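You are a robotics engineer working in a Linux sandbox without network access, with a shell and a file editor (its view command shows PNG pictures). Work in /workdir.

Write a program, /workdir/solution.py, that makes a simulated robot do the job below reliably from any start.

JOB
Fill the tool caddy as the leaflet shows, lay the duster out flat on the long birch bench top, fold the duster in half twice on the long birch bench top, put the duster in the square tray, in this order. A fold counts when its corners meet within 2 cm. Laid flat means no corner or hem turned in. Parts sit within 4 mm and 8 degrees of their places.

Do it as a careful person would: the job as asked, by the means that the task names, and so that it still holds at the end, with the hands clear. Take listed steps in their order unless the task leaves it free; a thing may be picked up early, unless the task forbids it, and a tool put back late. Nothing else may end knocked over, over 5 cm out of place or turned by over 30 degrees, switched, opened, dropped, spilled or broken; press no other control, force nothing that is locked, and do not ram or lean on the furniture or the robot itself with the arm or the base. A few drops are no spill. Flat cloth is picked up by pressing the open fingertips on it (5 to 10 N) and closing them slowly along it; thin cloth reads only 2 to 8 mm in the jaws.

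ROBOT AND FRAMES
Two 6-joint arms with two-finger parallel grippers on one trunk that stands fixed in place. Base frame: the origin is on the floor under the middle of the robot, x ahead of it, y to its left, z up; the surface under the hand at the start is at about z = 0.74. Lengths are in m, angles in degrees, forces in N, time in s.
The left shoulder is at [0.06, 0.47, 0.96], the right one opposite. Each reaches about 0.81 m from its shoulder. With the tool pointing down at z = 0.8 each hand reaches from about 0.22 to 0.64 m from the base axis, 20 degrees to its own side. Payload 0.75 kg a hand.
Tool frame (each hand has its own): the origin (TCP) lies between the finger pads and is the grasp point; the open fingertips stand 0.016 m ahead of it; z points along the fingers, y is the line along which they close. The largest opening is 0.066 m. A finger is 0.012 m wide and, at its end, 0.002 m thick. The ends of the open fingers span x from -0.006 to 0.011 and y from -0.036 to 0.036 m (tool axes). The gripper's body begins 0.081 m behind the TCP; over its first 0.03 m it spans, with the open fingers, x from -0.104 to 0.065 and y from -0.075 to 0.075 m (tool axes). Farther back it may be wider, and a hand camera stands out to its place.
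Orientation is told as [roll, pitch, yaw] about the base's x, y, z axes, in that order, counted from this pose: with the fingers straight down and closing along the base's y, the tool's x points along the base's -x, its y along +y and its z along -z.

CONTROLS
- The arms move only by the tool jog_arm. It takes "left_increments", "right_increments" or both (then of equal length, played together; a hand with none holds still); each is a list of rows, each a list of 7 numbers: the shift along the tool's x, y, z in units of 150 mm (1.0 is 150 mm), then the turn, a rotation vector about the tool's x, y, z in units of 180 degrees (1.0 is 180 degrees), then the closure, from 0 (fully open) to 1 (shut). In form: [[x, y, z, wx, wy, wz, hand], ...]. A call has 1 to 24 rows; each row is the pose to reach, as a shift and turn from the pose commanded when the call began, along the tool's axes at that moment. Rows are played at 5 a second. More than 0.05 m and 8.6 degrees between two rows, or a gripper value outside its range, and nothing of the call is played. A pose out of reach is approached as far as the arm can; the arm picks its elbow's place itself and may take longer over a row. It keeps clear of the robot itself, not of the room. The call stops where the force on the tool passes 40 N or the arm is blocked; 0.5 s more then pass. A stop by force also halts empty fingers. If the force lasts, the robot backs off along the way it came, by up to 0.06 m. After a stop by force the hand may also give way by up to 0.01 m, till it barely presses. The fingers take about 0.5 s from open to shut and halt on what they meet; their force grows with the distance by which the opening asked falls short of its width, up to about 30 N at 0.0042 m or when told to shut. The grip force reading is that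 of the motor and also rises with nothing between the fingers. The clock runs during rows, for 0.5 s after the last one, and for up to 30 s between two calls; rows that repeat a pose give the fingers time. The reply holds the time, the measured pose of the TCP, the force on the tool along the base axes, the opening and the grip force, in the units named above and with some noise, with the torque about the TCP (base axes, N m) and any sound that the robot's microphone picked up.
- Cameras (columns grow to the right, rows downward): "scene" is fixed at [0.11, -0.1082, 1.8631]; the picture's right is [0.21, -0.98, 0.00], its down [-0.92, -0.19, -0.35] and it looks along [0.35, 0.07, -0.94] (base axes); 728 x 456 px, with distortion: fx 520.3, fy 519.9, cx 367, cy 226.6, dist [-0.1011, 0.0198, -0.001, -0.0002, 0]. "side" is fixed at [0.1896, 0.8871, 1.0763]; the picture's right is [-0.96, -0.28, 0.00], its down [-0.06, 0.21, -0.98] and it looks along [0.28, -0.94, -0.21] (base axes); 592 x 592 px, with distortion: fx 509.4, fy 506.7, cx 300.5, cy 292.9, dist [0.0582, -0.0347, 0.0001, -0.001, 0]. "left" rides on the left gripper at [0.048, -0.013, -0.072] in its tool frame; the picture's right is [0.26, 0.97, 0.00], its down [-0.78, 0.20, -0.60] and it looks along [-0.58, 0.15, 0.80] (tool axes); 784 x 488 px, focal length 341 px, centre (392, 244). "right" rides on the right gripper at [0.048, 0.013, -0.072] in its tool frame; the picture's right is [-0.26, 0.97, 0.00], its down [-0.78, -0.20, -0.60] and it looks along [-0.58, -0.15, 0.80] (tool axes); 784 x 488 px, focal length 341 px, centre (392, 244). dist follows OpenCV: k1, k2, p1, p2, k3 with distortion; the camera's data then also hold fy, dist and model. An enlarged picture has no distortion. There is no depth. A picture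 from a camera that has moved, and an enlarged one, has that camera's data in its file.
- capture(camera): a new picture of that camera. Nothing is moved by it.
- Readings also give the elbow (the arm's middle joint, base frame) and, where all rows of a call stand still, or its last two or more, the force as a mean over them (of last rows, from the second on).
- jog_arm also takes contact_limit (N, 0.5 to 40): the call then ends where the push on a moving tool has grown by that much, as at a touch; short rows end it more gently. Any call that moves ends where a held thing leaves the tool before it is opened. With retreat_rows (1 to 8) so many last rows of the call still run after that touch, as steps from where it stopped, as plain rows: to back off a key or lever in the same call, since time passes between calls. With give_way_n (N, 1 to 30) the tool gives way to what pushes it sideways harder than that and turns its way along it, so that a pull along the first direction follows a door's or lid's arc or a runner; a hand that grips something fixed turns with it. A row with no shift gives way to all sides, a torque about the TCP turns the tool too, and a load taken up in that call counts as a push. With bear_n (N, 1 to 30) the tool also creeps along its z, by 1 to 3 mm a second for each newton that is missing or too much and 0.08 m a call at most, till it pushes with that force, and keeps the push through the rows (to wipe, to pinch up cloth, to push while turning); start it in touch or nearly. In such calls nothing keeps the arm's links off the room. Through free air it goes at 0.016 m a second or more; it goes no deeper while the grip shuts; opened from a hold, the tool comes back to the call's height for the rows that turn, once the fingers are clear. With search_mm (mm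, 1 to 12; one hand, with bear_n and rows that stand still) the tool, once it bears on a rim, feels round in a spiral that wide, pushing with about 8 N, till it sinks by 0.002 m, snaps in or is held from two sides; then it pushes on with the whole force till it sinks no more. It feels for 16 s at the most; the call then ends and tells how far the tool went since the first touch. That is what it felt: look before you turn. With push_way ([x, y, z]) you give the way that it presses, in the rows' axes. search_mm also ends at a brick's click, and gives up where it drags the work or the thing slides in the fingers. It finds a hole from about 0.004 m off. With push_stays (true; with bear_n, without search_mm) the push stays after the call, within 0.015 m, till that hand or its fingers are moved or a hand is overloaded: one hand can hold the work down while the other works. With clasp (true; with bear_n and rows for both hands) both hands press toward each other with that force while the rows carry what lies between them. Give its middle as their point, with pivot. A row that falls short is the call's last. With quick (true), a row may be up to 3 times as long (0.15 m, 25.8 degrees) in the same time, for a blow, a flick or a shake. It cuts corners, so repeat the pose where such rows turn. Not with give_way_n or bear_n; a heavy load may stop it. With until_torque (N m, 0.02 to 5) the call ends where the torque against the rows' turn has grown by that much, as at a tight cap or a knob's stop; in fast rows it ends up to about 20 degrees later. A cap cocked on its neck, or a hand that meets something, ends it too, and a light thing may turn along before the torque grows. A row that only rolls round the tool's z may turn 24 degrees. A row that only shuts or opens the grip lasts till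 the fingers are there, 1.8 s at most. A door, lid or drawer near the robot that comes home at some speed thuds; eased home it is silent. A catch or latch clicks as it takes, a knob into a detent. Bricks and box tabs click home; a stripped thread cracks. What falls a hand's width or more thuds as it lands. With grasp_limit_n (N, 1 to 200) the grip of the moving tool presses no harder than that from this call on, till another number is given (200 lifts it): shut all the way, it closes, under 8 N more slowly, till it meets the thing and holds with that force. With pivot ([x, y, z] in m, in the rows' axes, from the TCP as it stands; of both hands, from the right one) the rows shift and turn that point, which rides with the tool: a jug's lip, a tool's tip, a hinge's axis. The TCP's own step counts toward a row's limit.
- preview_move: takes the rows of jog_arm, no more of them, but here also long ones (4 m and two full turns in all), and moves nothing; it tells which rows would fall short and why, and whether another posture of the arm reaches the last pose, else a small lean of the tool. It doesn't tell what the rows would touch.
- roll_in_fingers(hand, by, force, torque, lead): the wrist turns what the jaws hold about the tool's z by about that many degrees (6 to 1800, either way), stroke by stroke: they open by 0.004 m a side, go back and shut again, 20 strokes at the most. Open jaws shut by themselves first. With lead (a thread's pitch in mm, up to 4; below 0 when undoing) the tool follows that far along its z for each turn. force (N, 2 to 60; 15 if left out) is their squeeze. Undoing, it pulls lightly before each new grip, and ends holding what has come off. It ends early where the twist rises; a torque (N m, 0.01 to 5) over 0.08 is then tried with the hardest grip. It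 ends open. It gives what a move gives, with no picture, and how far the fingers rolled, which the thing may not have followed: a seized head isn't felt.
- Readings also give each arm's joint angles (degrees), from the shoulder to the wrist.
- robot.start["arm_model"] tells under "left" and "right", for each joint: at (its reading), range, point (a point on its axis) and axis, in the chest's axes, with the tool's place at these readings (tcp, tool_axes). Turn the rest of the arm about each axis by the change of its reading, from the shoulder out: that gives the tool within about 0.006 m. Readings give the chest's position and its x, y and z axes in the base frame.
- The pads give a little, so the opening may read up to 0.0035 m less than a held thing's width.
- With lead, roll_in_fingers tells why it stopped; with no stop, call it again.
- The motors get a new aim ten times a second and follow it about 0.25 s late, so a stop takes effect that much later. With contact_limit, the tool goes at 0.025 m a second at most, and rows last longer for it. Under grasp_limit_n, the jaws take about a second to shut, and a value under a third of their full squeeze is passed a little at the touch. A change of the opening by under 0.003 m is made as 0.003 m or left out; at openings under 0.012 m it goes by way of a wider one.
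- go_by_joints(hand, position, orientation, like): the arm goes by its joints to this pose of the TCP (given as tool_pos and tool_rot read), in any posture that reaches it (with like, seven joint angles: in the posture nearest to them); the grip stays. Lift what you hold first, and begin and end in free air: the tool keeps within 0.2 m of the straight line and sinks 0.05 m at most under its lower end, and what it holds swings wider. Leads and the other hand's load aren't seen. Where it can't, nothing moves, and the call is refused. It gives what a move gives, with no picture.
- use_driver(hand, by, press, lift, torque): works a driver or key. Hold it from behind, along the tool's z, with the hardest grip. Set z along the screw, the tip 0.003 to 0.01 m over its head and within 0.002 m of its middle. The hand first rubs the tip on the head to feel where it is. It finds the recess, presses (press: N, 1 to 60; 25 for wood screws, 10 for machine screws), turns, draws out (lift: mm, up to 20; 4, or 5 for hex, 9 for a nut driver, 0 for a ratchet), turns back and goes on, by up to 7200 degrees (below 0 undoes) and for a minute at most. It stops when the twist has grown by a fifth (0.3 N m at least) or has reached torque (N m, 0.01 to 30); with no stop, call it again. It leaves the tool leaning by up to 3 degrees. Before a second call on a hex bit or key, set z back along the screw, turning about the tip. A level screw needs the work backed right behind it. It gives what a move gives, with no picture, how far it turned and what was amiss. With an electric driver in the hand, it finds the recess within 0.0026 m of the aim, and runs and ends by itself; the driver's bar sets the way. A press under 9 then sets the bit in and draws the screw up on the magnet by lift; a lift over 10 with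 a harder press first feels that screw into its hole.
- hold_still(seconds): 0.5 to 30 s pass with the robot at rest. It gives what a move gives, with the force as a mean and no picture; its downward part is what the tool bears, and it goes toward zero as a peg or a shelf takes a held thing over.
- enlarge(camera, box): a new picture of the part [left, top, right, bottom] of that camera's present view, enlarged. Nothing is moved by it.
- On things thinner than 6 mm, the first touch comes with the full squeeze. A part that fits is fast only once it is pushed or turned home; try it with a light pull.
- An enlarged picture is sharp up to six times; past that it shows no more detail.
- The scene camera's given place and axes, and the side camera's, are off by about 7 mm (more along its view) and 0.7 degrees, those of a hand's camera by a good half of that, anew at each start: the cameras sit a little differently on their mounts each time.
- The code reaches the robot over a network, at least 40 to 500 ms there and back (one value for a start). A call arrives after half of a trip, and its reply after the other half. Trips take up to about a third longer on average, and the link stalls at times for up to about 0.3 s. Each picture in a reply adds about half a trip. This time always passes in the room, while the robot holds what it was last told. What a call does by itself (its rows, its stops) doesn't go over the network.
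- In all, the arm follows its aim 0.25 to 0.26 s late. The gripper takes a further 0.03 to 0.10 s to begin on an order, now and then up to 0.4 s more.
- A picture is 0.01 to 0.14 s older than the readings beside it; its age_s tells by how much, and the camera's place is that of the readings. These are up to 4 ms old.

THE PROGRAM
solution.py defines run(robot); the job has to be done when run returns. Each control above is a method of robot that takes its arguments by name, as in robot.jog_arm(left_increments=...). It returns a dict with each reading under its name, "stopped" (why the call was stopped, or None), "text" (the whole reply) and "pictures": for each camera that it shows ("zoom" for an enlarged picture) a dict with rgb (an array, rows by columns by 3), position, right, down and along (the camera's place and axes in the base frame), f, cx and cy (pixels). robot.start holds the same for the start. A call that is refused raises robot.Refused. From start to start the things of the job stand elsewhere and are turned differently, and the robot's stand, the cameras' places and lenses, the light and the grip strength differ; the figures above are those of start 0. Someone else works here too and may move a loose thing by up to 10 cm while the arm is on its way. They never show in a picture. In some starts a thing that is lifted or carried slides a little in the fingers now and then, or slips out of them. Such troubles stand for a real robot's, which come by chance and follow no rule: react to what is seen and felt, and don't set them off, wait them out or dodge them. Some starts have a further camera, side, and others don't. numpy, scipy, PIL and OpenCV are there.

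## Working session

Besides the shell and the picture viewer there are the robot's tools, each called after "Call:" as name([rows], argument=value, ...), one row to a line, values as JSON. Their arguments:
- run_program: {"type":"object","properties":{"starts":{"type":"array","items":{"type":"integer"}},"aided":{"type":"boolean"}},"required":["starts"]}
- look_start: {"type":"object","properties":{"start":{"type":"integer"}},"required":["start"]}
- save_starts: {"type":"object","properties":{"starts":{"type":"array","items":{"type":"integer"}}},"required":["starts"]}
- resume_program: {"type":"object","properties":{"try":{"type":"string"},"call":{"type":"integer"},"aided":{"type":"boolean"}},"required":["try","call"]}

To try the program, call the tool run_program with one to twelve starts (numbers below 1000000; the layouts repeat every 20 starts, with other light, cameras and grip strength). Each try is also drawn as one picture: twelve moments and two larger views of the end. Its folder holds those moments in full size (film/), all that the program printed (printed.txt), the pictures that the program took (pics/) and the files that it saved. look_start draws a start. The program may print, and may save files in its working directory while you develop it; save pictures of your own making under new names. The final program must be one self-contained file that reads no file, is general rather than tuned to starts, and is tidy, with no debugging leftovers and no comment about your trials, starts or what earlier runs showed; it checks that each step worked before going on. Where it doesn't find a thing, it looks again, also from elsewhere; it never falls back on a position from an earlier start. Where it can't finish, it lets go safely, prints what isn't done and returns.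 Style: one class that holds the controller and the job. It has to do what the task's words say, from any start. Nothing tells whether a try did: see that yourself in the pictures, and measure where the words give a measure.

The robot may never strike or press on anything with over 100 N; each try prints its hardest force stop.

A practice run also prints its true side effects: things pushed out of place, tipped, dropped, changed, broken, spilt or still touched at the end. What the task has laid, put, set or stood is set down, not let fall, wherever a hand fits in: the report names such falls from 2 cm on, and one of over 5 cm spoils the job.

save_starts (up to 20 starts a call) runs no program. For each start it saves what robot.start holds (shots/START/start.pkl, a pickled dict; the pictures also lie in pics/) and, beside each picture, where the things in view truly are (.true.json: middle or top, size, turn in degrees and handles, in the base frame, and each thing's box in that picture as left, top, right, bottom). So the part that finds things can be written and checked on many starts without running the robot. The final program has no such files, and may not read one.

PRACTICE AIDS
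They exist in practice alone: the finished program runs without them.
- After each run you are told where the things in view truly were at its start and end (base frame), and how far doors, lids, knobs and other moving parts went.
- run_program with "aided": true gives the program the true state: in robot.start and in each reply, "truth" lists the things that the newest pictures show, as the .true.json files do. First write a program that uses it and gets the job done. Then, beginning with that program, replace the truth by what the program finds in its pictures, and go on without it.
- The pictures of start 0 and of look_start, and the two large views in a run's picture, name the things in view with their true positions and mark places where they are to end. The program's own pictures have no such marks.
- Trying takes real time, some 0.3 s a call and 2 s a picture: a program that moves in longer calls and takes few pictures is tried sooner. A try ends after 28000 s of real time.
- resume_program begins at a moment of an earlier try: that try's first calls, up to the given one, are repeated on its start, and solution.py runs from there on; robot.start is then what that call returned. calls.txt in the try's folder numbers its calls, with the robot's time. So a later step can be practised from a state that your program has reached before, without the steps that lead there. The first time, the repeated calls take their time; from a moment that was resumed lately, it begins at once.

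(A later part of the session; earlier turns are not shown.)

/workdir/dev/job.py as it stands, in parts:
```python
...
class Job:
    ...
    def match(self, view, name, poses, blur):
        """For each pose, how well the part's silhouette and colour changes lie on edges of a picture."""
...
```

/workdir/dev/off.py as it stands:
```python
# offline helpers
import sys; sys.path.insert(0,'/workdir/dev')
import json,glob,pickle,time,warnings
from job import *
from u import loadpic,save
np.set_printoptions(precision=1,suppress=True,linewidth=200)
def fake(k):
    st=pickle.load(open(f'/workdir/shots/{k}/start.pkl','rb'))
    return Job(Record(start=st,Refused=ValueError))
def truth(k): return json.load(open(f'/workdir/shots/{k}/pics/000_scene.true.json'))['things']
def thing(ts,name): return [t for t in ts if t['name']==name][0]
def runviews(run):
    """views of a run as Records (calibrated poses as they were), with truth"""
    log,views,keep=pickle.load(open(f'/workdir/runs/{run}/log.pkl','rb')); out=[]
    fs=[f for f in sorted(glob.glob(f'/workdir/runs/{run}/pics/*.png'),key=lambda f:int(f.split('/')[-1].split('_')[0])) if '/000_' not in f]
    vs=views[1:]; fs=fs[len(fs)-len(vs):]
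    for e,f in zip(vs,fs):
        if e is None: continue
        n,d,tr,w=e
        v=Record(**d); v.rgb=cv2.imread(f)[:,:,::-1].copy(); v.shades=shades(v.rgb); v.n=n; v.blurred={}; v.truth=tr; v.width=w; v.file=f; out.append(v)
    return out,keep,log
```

```bash
cd /workdir; cat > t52.py <<'E'
# fold-2: the right end's corners through the carry (relative to the far left corner of the strip)
import sys,glob,re,ast,pickle,numpy as np
f=lambda a:' '.join('%d,%d,%d'%tuple(x) for x in a)
for pat in sys.argv[1].split(','):
  for d in sorted(glob.glob(f'runs/{pat}_*')):
    od=None; H=[]; u=None; k=None; P=None
    for l in open(d+'/out.txt'):
        m=re.match(r'\[(\d+) .*?\] (\S+) ?(.*)',l)
        if not m: continue
        n,w,rest=m.groups()
        if w=='MEET': C=np.array(ast.literal_eval(rest[rest.index('[['):]))
        if w=='MEET' and rest.startswith('flat'):
            near=np.argsort(C[:,0])[:2]; far=np.argsort(C[:,0])[2:]
            od=[far[C[far,1].argmin()],near[C[near,1].argmin()],near[C[near,1].argmax()],far[C[far,1].argmax()]]
        if w=='see' and '[[' in rest and od is not None: last=np.array(ast.literal_eval(rest[rest.index('[['):rest.index(']]')+2]))[od]
        if w=='pinch': P=rest.split()[2:]
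        if w=='held' and '[[' in rest and od is not None: H.append(np.array(ast.literal_eval(rest[rest.index('[['):rest.index(']]')+2]))[od])
        if w=='hem' and 'sides' not in rest: hem=int(rest.split()[0]); k=len(H); u=None; S=last; PP=P
        if w=='under' and 'drift' not in rest: u,adv=int(rest.split()[0]),int(rest.split()[2])
        if w=='fold2': T=np.array(re.findall(r'tip \[(.*?)\]',rest)[0].split(),float)
        if w=='MEET' and rest.startswith('raw2') and k and u: W=C[od]
        if w=='MEET' and rest.startswith('fold_across') and k and u:
            C=C[od]; D=C-C[0]; h=H[k-1:]; k=None
            if abs(S[2]-S[3]).max()>25: continue
            print(d[6:8],d.split('start')[1],'L',od[3],'w',PP[-1],'h',hem,'| lift',f(h[0][2:]-S[2:]),'| aim',f(h[1][2:]-h[1][0]),'| adv',f(h[2][2:]-h[2][0]),'tip',f([T-h[2][0]]),'| raw',f(W[2:]-W[0]),'| end',f(D[2:]))
E
python t52.py 076,077; python det.py '077_*' raw2,across 8 0.8
```

```text
76 180 L 3 w 2.1 h 25 | lift -25,26,12 -25,20,8 | aim -7,38,27 -36,55,32 | adv -6,5,28 -27,19,30 tip -57,13,12 | raw -11,-31,-2 -18,-8,6 | end -3,-26,-2 -8,-4,2
76 182 L 0 w 2.2 h 32 | lift -21,15,21 -11,14,23 | aim -26,18,13 -14,39,18 | adv -26,-11,20 -16,9,22 tip -60,11,9 | raw -6,-13,5 -12,2,19 | end 5,-12,0 -6,1,14
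76 184 L 2 w 2.5 h 27 | lift -10,12,10 -12,12,6 | aim -13,46,41 -23,64,36 | adv -18,27,38 -26,46,33 tip -60,26,6 | raw -3,-3,0 -13,10,13 | end -5,-5,-1 0,8,10
76 184 L 1 w 1.9 h 34 | lift -33,16,40 -22,8,20 | aim -26,41,54 -24,37,24 | adv -31,18,56 -26,9,28 tip -60,20,12 | raw -18,-31,7 -17,3,14 | end -10,-26,2 -4,13,12
76 187 L 0 w 2.1 h 28 | lift -16,18,19 -20,17,10 | aim -19,56,59 -29,72,39 | adv -19,38,53 -26,50,30 tip -60,16,10 | raw 8,-14,0 -8,-12,9 | end 20,-8,1 -2,-11,6
76 189 L 0 w 2.1 h 30 | lift -10,17,19 -6,13,23 | aim 1,25,7 1,44,7 | adv -2,6,6 -5,19,5 tip -52,27,14 | raw 1,-9,2 0,5,4 | end 2,-11,2 5,-6,4
76 193 L 1 w 2.4 h 25 | lift -36,-3,54 -32,-2,37 | aim -29,44,61 -38,51,50 | adv -25,43,59 -34,50,49 tip -55,49,13 | raw -9,3,4 -14,31,27 | end -4,5,12 -10,27,17
76 198 L 2 w 2.2 h 32 | lift -6,-9,21 -10,7,26 | aim 3,37,23 -14,43,38 | adv 3,-4,26 -16,4,41 tip -59,2,15 | raw 7,-10,5 -6,-7,21 | end 7,-10,0 -2,-9,15
77 149 L 2 w 2.0 h 30 | lift -18,9,29 -11,5,9 | aim 4,16,42 -6,25,33 | adv 4,-2,42 -6,7,30 tip -46,6,14 | raw 11,-27,0 -7,-10,7 | end 14,-27,1 4,-22,2
77 152 L 3 w 2.7 h 27 | lift -27,21,25 -27,14,1 | aim -21,1,33 -80,68,13 | adv -22,-17,33 -79,51,15 tip -64,15,12 | raw -23,-33,3 -77,53,12 | end -28,-35,0 1,-8,3
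77 152 L 3 w 2.2 h 29 | lift -30,29,5 -25,25,0 | aim -9,50,39 -52,79,37 | adv -25,52,41 -58,62,32 tip -62,26,14 | raw 2,-7,15 -57,54,34 | end 5,-6,15 -63,49,23
77 155 L 3 w 2.5 h 28 | lift -29,9,49 -21,8,25 | aim -17,32,44 -3,41,15 | adv -21,16,47 -5,20,18 tip -50,27,4 | raw -9,-2,25 -3,10,3 | end -16,20,15 9,12,4
77 155 L 1 w 5.0 h 28 | lift -4,14,16 -11,15,7 | aim -10,61,35 -26,64,33 | adv -12,41,30 -28,44,28 tip -65,19,10 | raw -5,-5,17 -15,-3,17 | end -3,-8,10 -10,-5,9
77 156 L 1 w 2.0 h 37 | lift -30,24,1 -28,19,0 | aim -20,70,45 -48,83,33 | adv -14,56,41 -42,69,35 tip -58,37,11 | raw -3,-8,1 -18,12,3 | end -1,-7,2 0,10,4
77 156 L 1 w 2.2 h 32 | lift -22,6,29 -21,5,12 | aim -6,27,33 -9,37,15 | adv -7,9,32 -9,22,16 tip -57,31,13 | raw -2,0,7 -8,22,7 | end 2,4,3 7,34,0
77 158 L 3 w 1.8 h 29 | lift -3,1,15 -6,12,14 | aim -44,-5,1 -32,39,2 | adv -38,-22,0 -31,1,7 tip -65,4,13 | raw -38,-22,0 -32,1,8 | end -20,-17,18 -29,10,4
77 159 L 1 w 2.4 h 38 | lift -21,11,43 -15,-1,28 | aim -13,29,35 -28,43,24 | adv -12,9,40 -26,21,26 tip -57,21,14 | raw -11,-14,13 -26,2,17 | end 0,-9,7 -9,1,15
77 181 L 1 w 2.2 h 29 | lift -13,17,17 -23,11,20 | aim -4,50,37 -23,52,35 | adv -6,35,38 -25,36,35 tip -62,28,11 | raw 3,4,3 -12,8,16 | end 4,3,1 -3,1,10
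77 188 L 1 w 1.7 h 28 | lift -20,6,27 -21,14,1 | aim -10,45,45 -66,110,13 | adv -15,25,44 -66,82,5 tip -57,16,15 | raw -1,-18,18 -67,83,3 | end 3,-15,19 -69,74,3
77 188 L 0 w 2.0 h 34 | lift -20,15,8 -25,15,-2 | aim -19,47,54 -27,70,48 | adv -22,34,52 -30,56,37 tip -58,23,14 | raw 2,-15,0 6,6,10 | end 4,-16,0 9,2,7
77 194 L 2 w 2.1 h 34 | lift -22,11,31 -28,11,33 | aim -16,38,39 -24,39,52 | adv -21,26,34 -31,31,50 tip -59,27,12 | raw -26,3,25 -21,17,45 | end -20,-11,12 -7,-15,6
```

View /workdir/v/a.png

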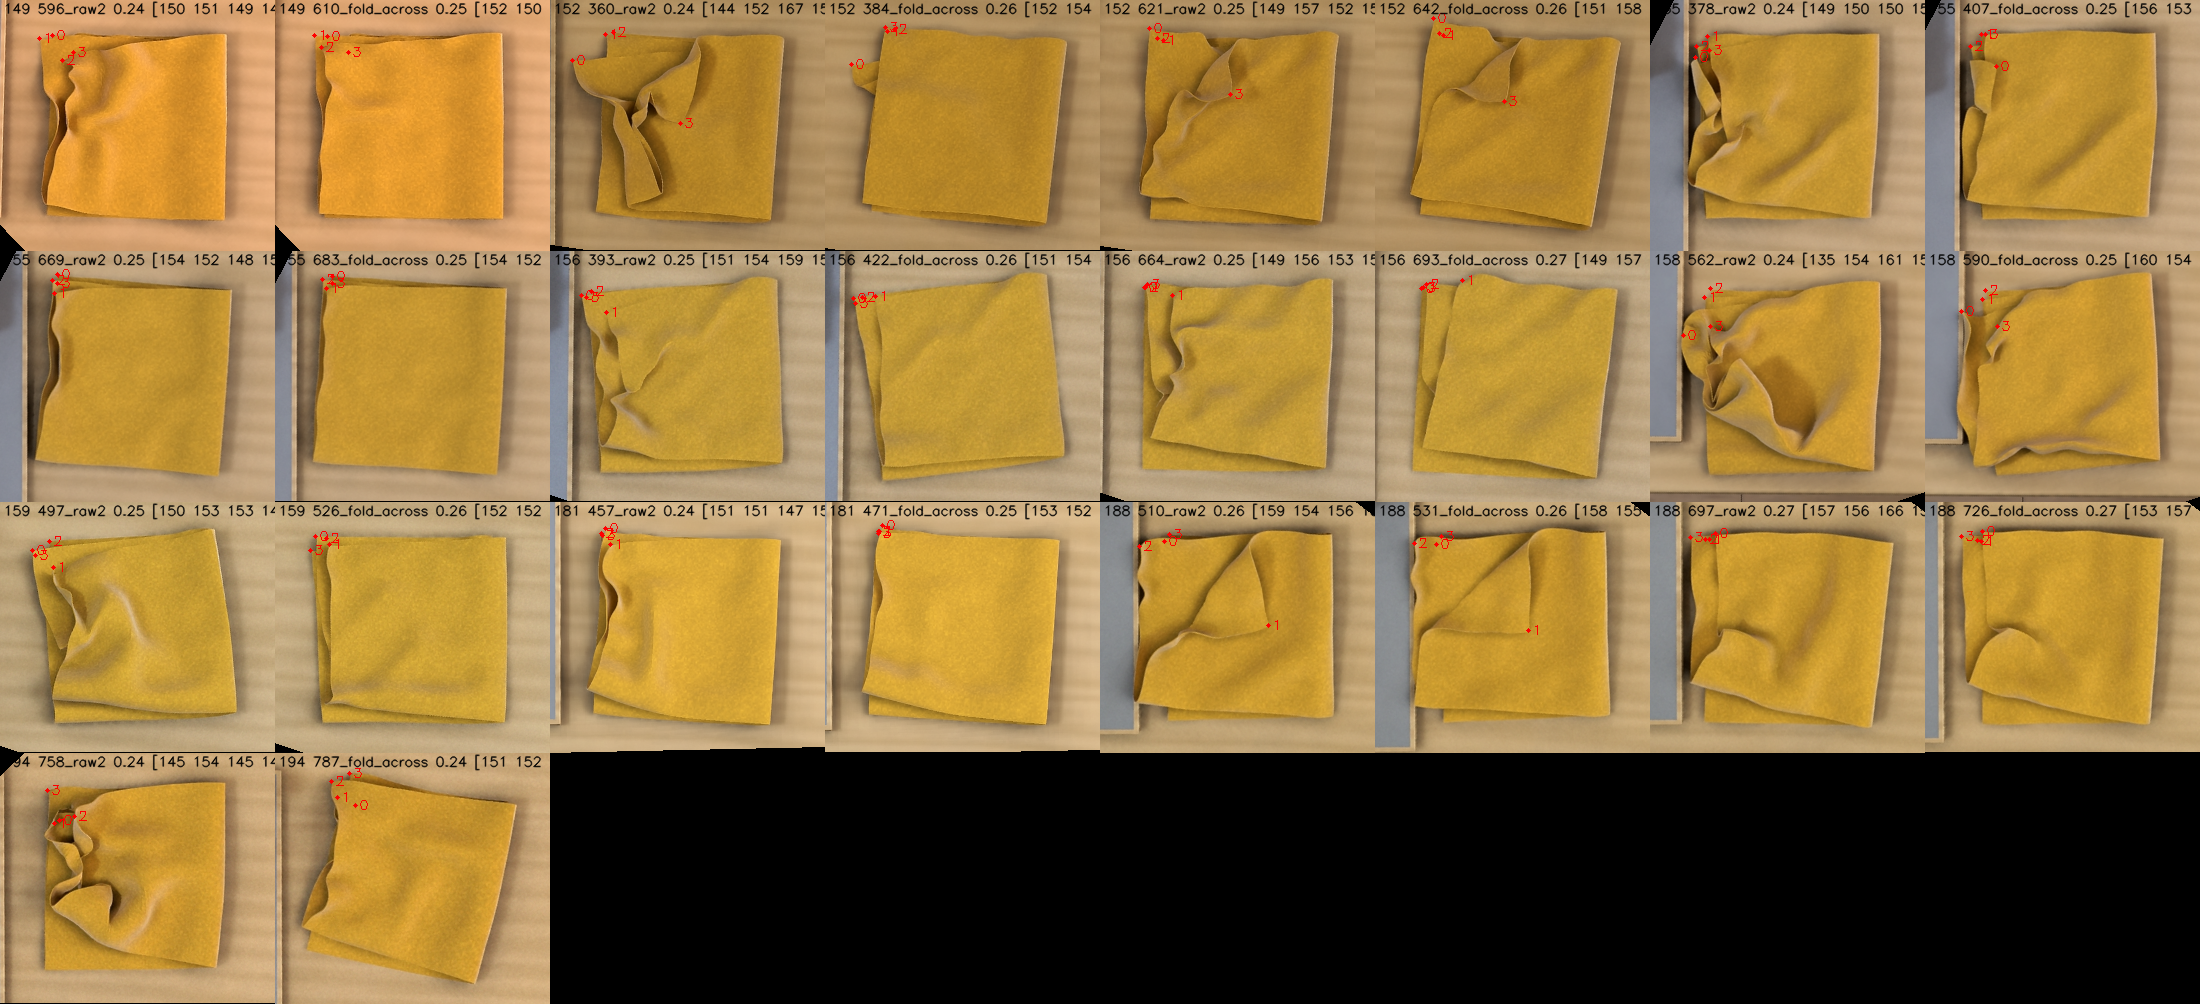

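```bash
cd /workdir; wc -l parts/*.py; cat parts/80_work.py; cat parts/70_fold.py
```

```text
   232 parts/00_head.py
   273 parts/10_motion.py
   295 parts/20_camera.py
   102 parts/30_parts.py
   215 parts/40_caddy.py
   381 parts/50_cloth_moves.py
   143 parts/60_flatten.py
   204 parts/70_fold.py
    72 parts/80_work.py
  1917 total

    # ---- The job ----

    def is_strip(self, cloth, leeway):
        """Whether the duster is folded once, with both layers reaching into its far corners."""
        ends, sides = cloth.sides[1::2], cloth.sides[::2]
        self.say('strip', cloth.sides * 1000, cloth.gaps * 1000, np.array([self.hem_inset(cloth, own) for own in (3, 2)]) * 1000)
        return (abs(cloth.share - 0.485) < 0.04 + 3 * leeway and np.abs(sides - 0.296).max() < 0.016 + leeway
                and np.abs(ends - 0.148).max() < 0.008 + leeway
                and (cloth.gaps < np.array([0.023, 0.023, 0.012, 0.012]) + leeway).all()
                and max(self.hem_inset(cloth, own, 0.004) for own in (2, 3)) < 0.016 + 1.5 * leeway
                and not self.band_depth(cloth))

    def is_packet(self, cloth, leeway, side=0.1495):
        """Whether the duster is folded twice, with all layers reaching into its far left corner."""
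        self.say('packet', cloth.sides * 1000, cloth.gaps * 1000, np.array([self.hem_inset(cloth, own) for own in (3, 0)]) * 1000)
        return (abs(cloth.share - 0.245) < 0.04 + 2 * leeway and np.abs(cloth.sides - side).max() < 0.009 + leeway
                and (cloth.gaps < np.array([0.023, 0.028, 0.023, 0.012]) + leeway).all()
                and self.hem_inset(cloth, 3) < 0.019 + 1.5 * leeway)

    def is_stowed(self, cloth, leeway):
        return length(self.overhang(cloth)) < 0.005 and self.is_packet(cloth, leeway, 0.1465)

    def advance(self, cloth, step, ready, done, leeway):
        """Do a step, and again while it leaves the duster as it was; gives the duster if it is done."""
        for _ in range(4):
            step(cloth)
            self.find_tray()
            cloth = self.see_cloth(self.tray[:3, 3] if step == self.put_away else None)
            self.meet(step.__name__); self.detail(cloth, step.__name__); self.mark(f'g{self.n}')
            if done(cloth, leeway):
                self.say('PASS', step.__name__)
                return cloth
            if not ready(cloth, leeway + 0.003) or step == self.put_away and not self.overhang(cloth).any():
                break
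        self.say('FAIL', step.__name__)
        if cloth.share < 0.56:  # The corners that folds have made are of no use for laying the duster out.
            self.released = [Record(point=corner, trust=0.0) for corner in cloth.corners[:2 + (cloth.share < 0.33)]]
        return None

    def do_duster(self):
        """Take the duster from stage to stage; where one is spoiled, begin again by laying it flat."""
        stages = ((self.fold_away, self.is_flat, self.is_strip), (self.fold_across, self.is_strip, self.is_packet),
                  (self.put_away, self.is_packet, self.is_stowed))
        for leeway in LEEWAYS:
            self.undone = STEPS[1:]
            cloth = self.flatten(); self.mark(f'flat{self.n}')
            for stage in stages:
                self.undone = self.undone[1:]
                if not (cloth := self.advance(cloth, *stage, leeway)):
                    break
            else:
                return
        raise RuntimeError("the folds did not come out true")

    def work(self):
        try:
            self.prepare()
            self.fill_caddy(); self.mark('caddy')
            self.do_duster()
            self.fill_caddy()
            self.undone = []
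        except (RuntimeError, self.robot.Refused) as trouble:
            print(f"Stopped: {trouble}. Not done: {', '.join(self.undone)}."); self.say('TROUBLE', repr(trouble))
            self.let_go()
        else:
            print("The caddy is filled, and the duster lies folded twice in the tray.")
        self.park(*HANDS)


def run(robot):
    Job(robot).work()

    # ---- Folding the duster and putting it away ----

    def edge_grip(self, cloth, corner, toward, inset, lip, width, dip, still=0.5):
        """A grip of the edge from a corner toward a point, with the outer fingertip `lip` beyond it."""
        along = unit(at_height(toward - corner, 0))
        inward = unit(np.cross(UP, along) * (np.cross(UP, along) @ (cloth.middle - corner)))
        point = cloth.outline[length(cloth.outline - corner - inset * along + 0.006 * inward).argmin()]
        width += 0.003 * min(self.misses, 2)
        return Grip(point + (width / 2 - lip) * inward, width, 0, 0.0, -dip * DEGREE * inward, still * inward, 0.0)

    def room(self, cloth):
        """How far the duster stays from the board on its left and from the tray on its right."""
        return [((np.abs(carry(np.linalg.inv(pose), cloth.outline)[:, :2]) - size[:2] / 2).max(1)).min()
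                for pose, size in ((self.board, BOARD), (self.tray, TRAY))]

    def arrange(self, cloth, need):
        """Slide the duster square and clear of the board, with the room it needs before the tray."""
        for _ in range(3):
            left, right = self.room(cloth)
            shift = (left - max(0.004, min((left + right) / 2, left + right - need - 0.005))) * np.array([0, 1, 0])
            shift[0] = max(0.0, self.origin[0] - cloth.corners[:2, 0].min())
            self.say('room', round(left * 1000), round(right * 1000), shift * 1000, round(cloth.yaw / DEGREE))
            square = abs(cloth.yaw) < 8 * DEGREE
            if min(left, right - need) > 0 and shift[0] < 0.025 and square or length(shift) < 0.005:
                break
            self.slide(cloth, shift + 0.005 * unit(shift), -cloth.yaw)
            cloth = self.see_cloth()
        return cloth

    def extent(self, cloth, way, places):
        """How far a straight edge of the partly hidden duster lies along a way, level with some places."""
        across = np.cross(way, UP)
        bands = np.round((cloth.outline - cloth.middle) @ across / 0.005) * 0.005
        levels, edge = np.array([(band, (cloth.outline[bands == band] @ way).max())
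                                 for band in np.unique(bands)]).T
        shown = edge > np.percentile(edge, 90) - 0.022
        line = least_squares(lambda line: np.r_[(np.polyval(line, levels) - edge)[shown], 0.04 * line[0]],
                             [0, np.percentile(edge, 80)], loss="cauchy", f_scale=0.002).x
        return np.polyval(line, (places - cloth.middle) @ across)

    def dark_lines(self, cloth, corner):
        """The dark lines that the edges of upper layers draw, as distances inward from a corner's two sides."""
        if cloth.lines is None:
            half = np.ptp(cloth.outline, axis=0)[:2] / 2 + 0.02
            low, high = cloth.middle[:2] - half, cloth.middle[:2] + half
            view, grid = self.look_down(low, high), ground(low, high, BENCH + 0.003, 0.0008)
            light = np.nan_to_num(sample(view.shades, project(view, grid))) @ (1 / 6, -1 / 3, 1)
            xx, xy, yy = (4 * ndimage.gaussian_filter(light, 2, order) for order in ((2, 0), (1, 1), (0, 2)))
            ridge = (xx + yy) / 2 + np.hypot((xx - yy) / 2, xy)
            cloth.lines = grid[(ridge > 0.03) & (ridge > 0.75 * ndimage.maximum_filter(ridge, 5))]
        return ((cloth.corners[corner] - cloth.lines) @ turn(cloth.yaw * UP) * CORNERS[corner])[:, :2]

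    def hem_inset(self, cloth, corner, aside=0.0):
        """How far inside a corner an upper layer's edge shows, less `aside` at the left or right."""
        insets = self.dark_lines(cloth, corner)
        return (insets - (0, aside)).min(1)[insets.max(1) < 0.04].max(initial=0.0)

    def band_depth(self, cloth):
        """How far from the strip's far edge a hem that is turned back ends; 0 if none is."""
        deep, along = self.dark_lines(cloth, 3).T
        inside = (np.abs(deep - 0.08) < 0.04) & (np.abs(along - 0.145) < 0.125)
        return np.percentile(deep[inside], 90) if len(np.unique(np.round(along[inside] / 0.005))) > 22 else 0.0

    def take_for_folding(self, cloth, inset):
        """Pinch the near hem and draw the far one within reach.

        Gives the duster as it is seen then, the hands' span, and how much cloth lies beyond each grip.
        """
        grips = [self.edge_grip(cloth, *cloth.ends[pair], inset, 0.007, 0.028, 2) for pair in ([0, 1], [1, 0])]
        pairs = (self.plan_pair(*(grip._replace(leeway=leeway) for grip, leeway in zip(grips, leeways)))
                 for leeways in ((0, 0), (15, 0), (0, 15), (15, 15), (30, 30)))
        plans = next(filter(None, pairs), None)
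        sides, goal = length(cloth.ends[:2] - cloth.ends[:1:-1]), self.reach_of_far_hem(cloth, 0.0)
        self.say('hem sides', sides * 1000, ((cloth.ends - self.origin)[:, :2] * [1000, -1000]).round().astype(int).tolist()); self.meet('flat')
        span = plans and self.take_near_hem(plans, again=False)
        if span and self.lead_cloth({plan.hand: [plan.point + (-0.008, 0, 0.012)] for plan in plans}):
            depths = self.grip_depths(self.see_cloth())
            self.say('hems', (sides - depths) * 1000)
            if (sides - depths).max() < 0.024 and (cloth := self.draw_near(span, depths, goal=goal)):
                return cloth, span, sides - depths
        return None

    def lay_on_far_hem(self, cloth, span, hems):
        """Bring the held hem close to the far one, then as much farther as puts the fold in the middle."""
        middle, along, onward = self.far_hem(cloth)
        for plan in self.pleats.values():
            plan.yaw += heading(onward) - 2 * plan.swerve
        aims = (middle + np.outer([-span / 2 - STAGGER, span / 2 - STAGGER], along)
                - np.outer(hems + 0.025 + np.array([0.75, -0.75]) * STAGGER, onward))
        path = [height * UP - short * onward
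                for short, height in ((0.115, 0.11), (0.07, 0.095), (0.03, 0.05), (0.0, 0.016))]
        if not self.lead_cloth({hand: aim + path for hand, aim in zip(HANDS, aims)}, 0.015):
            return False
        held = self.see_cloth()
        far = middle @ onward + np.clip(self.extent(held, onward, aims) - middle @ onward, -0.005, 0.012)
        under = far + self.extent(held, -onward, aims)
        spare = under - DUSTER / 2 - np.array([0.375, -0.375]) * STAGGER
        spare = np.clip(spare * (np.abs(spare) < 0.035), -0.008, 0.014)
        advances = 0.018 + 0.6 * spare + 0.65 * spare.mean()
        self.say('under', under * 1000, 'drift', (far - middle @ onward) * 1000, 'adv', advances * 1000)
        laid = self.lead_cloth({hand: [aim + part * advance * onward + height * UP
                                       for part, height in ((0.3, 0.025), (1, 0.025), (1, 0.009))]
                                for hand, aim, advance in zip(HANDS, aims, advances)}, 0.012)
        self.tails('fold1'); self.under(far, onward, aims)
        return laid

    def smooth_strip(self, cloth, corners):
        """Stroke the upper layer out over some of the strip's far corners."""
        for own in corners:
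            inward = unit(cloth.corners[5 - own] - cloth.corners[own])
            back = unit(cloth.corners[3 - own] - cloth.corners[own])
            self.smooth(cloth.corners[own] + 0.056 * back + 0.036 * inward, -back); self.meet('s')
            self.smooth(cloth.corners[own] + 0.038 * back + 0.038 * inward, -unit(back + inward)); self.meet('s')

    def fold_away(self, cloth):
        """Take the near hem, draw the far half within reach, and lay the hem on the far one."""
        taken = self.take_for_folding(self.arrange(cloth, 0.003), 0.036)
        laid = taken and self.lay_on_far_hem(*taken)
        self.let_go()
        if laid:
            cloth = self.see_cloth(); self.meet('raw1'); self.detail(cloth, 'raw1')
            if depth := self.band_depth(cloth):
                self.say('BAND', round(depth * 1000))
                _, along, onward = self.far_hem(cloth)
                for across in (0.15, 0.04, 0.26):
                    self.smooth(cloth.corners[3] + across * along - (depth + 0.01) * onward, onward); self.meet('b')
            self.smooth_strip(cloth, (3, 2))
            cloth = self.see_cloth(); self.meet('pre1'); self.detail(cloth, 'pre1')
            self.smooth_strip(cloth, [own for own in (3, 2)
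                                      if self.hem_inset(cloth, own, 0.004) > 0.012 or cloth.gaps[own] > 0.009])

    def lay_on_left_end(self, cloth, strip, inset):
        """Bring the held end close to the left one, then as much farther as puts the fold in the middle."""
        plan, onward = self.pleats["right"], unit(strip[1] - strip[0])
        left_end = cloth.corners[3] + (inset - 0.003) * np.cross(UP, onward)
        hem = length(strip[1] - strip[0]) - (left_end - self.fingertip("right")) @ onward
        self.say('hem', round(hem * 1000), round(length(strip[1] - strip[0]) * 1000))
        aim = left_end - ((hem + 0.032) / 2 + 0.016) * onward
        self.lead_cloth({"right": [aim - short * onward + height * UP for short, height in (
            (0.17, 0.04), (0.13, 0.085), (0.09, 0.095))]}, 0.015)
        for short, height, tilt in ((0.05, 0.08, 20), (0.018, 0.045, 30), (0.0, 0.018, 30)):
            plan.tilt = tilt * DEGREE * np.cross(UP, onward)
            if not self.lead_cloth({"right": [aim - short * onward + height * UP]}, 0.015):
                return False
        under = left_end @ onward + self.extent(self.see_cloth(), -onward, aim)
        spare = under - DUSTER / 2
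        advance = np.clip(0.023 + 1.2 * spare * (abs(spare) < 0.03), 0.014, 0.04)
        self.say('under', round(under * 1000), 'adv', round(advance * 1000))
        laid = self.lead_cloth({"right": [aim + advance * onward + height * UP for height in (0.024, 0.014)]}, 0.012)
        self.tails('fold2'); self.under(left_end @ onward, onward, aim)
        return laid

    def smooth_packet(self, cloth):
        """Stroke the upper layers out over the packet's left edge and its open corner."""
        onward = unit(cloth.corners[3] - cloth.corners[2])
        inward = np.cross(UP, onward)
        self.smooth(cloth.corners[[0, 3]].mean(0) - 0.06 * onward, onward); self.meet('s')
        self.smooth(cloth.corners[3] - 0.04 * onward + 0.04 * inward, unit(onward - inward))

    def fold_across(self, cloth, inset=0.065):
        """Take the middle of the strip's right end and lay it on the left end."""
        cloth = self.arrange(cloth, 0.018)
        onward = unit(cloth.corners[3] - cloth.corners[2])
        grip = self.edge_grip(cloth, cloth.corners[2], cloth.corners[1], inset, 0.004, 0.04, 3.5)
        plan = self.plan_pinch("right", grip, heading(onward) + np.pi / 2, either_way=True)
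        laid = (plan and self.pinch(plan, again=False) and self.opening("right") < 0.006
                and self.lead_cloth({"right": [plan.point - 0.008 * onward + 0.012 * UP]})
                and self.lay_on_left_end(self.see_cloth(), cloth.corners[2:], inset))
        self.let_go()
        if laid:
            cloth = self.see_cloth(); self.meet('raw2'); self.detail(cloth, 'raw2')
            self.smooth_packet(cloth)
            cloth = self.see_cloth(); self.meet('pre2'); self.detail(cloth, 'pre2')
            if self.hem_inset(cloth, 0) > 0.015 or cloth.gaps[0] > 0.015:
                onward = unit(cloth.corners[3] - cloth.corners[2])
                inward = np.cross(UP, onward)
                self.smooth(cloth.corners[0] - 0.035 * onward - 0.072 * inward, unit(inward + 0.3 * onward))
                cloth = self.see_cloth(); self.meet('near2'); self.detail(cloth, 'near2')
            if self.hem_inset(cloth, 3) > 0.014 or cloth.gaps[3] > 0.009:
                self.smooth_packet(cloth)

    def overhang(self, cloth):
        """The shift that would bring the duster clear of the tray's walls."""
        points = carry(np.linalg.inv(self.tray), cloth.outline)
        shift = np.maximum(0, -0.104 - points.min(0)) - np.maximum(0, points.max(0) - 0.104)
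        return self.tray[:3, :3] @ at_height(shift, 0)

    def put_away(self, cloth):
        """Take the packet by its closed corner, where the folds tie all layers, and draw it into the tray."""
        if 0 < length(shift := self.overhang(cloth)) < 0.04:
            return self.slide(cloth, shift + 0.015 * unit(shift))
        outward = unit(cloth.corners[1] - cloth.corners[3])
        grip = Grip(cloth.corners[1] - (0.022 + 0.002 * min(self.misses, 2)) * outward, 0.06, 0)
        plan = self.plan_pinch("right", grip, heading(outward), either_way=True)
        if plan and self.pinch(plan, again=False):
            self.meet('held')
            self.lead_cloth({"right": [self.fingertip("right") + 0.015 * outward + 0.05 * UP]}, 0.02)
            yaw, floor = plan.yaw - heading(outward), shifted(self.tray, UP * (BENCH - self.tray[2, 3]))
            for facing, path in (((0, -1, 0), [(0, 0.15, 0.06), (0.03, 0.04, 0.06)]),
                                 ((-1, -1, 0), [(-0.02, -0.02, 0.05), (-0.064, -0.064, 0.02)])):
                plan.yaw += wrapped(yaw + heading(floor[:3, :3] @ facing) - plan.yaw)
                self.lead_cloth({"right": carry(floor, path)}, 0.022)
        self.let_go()
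```

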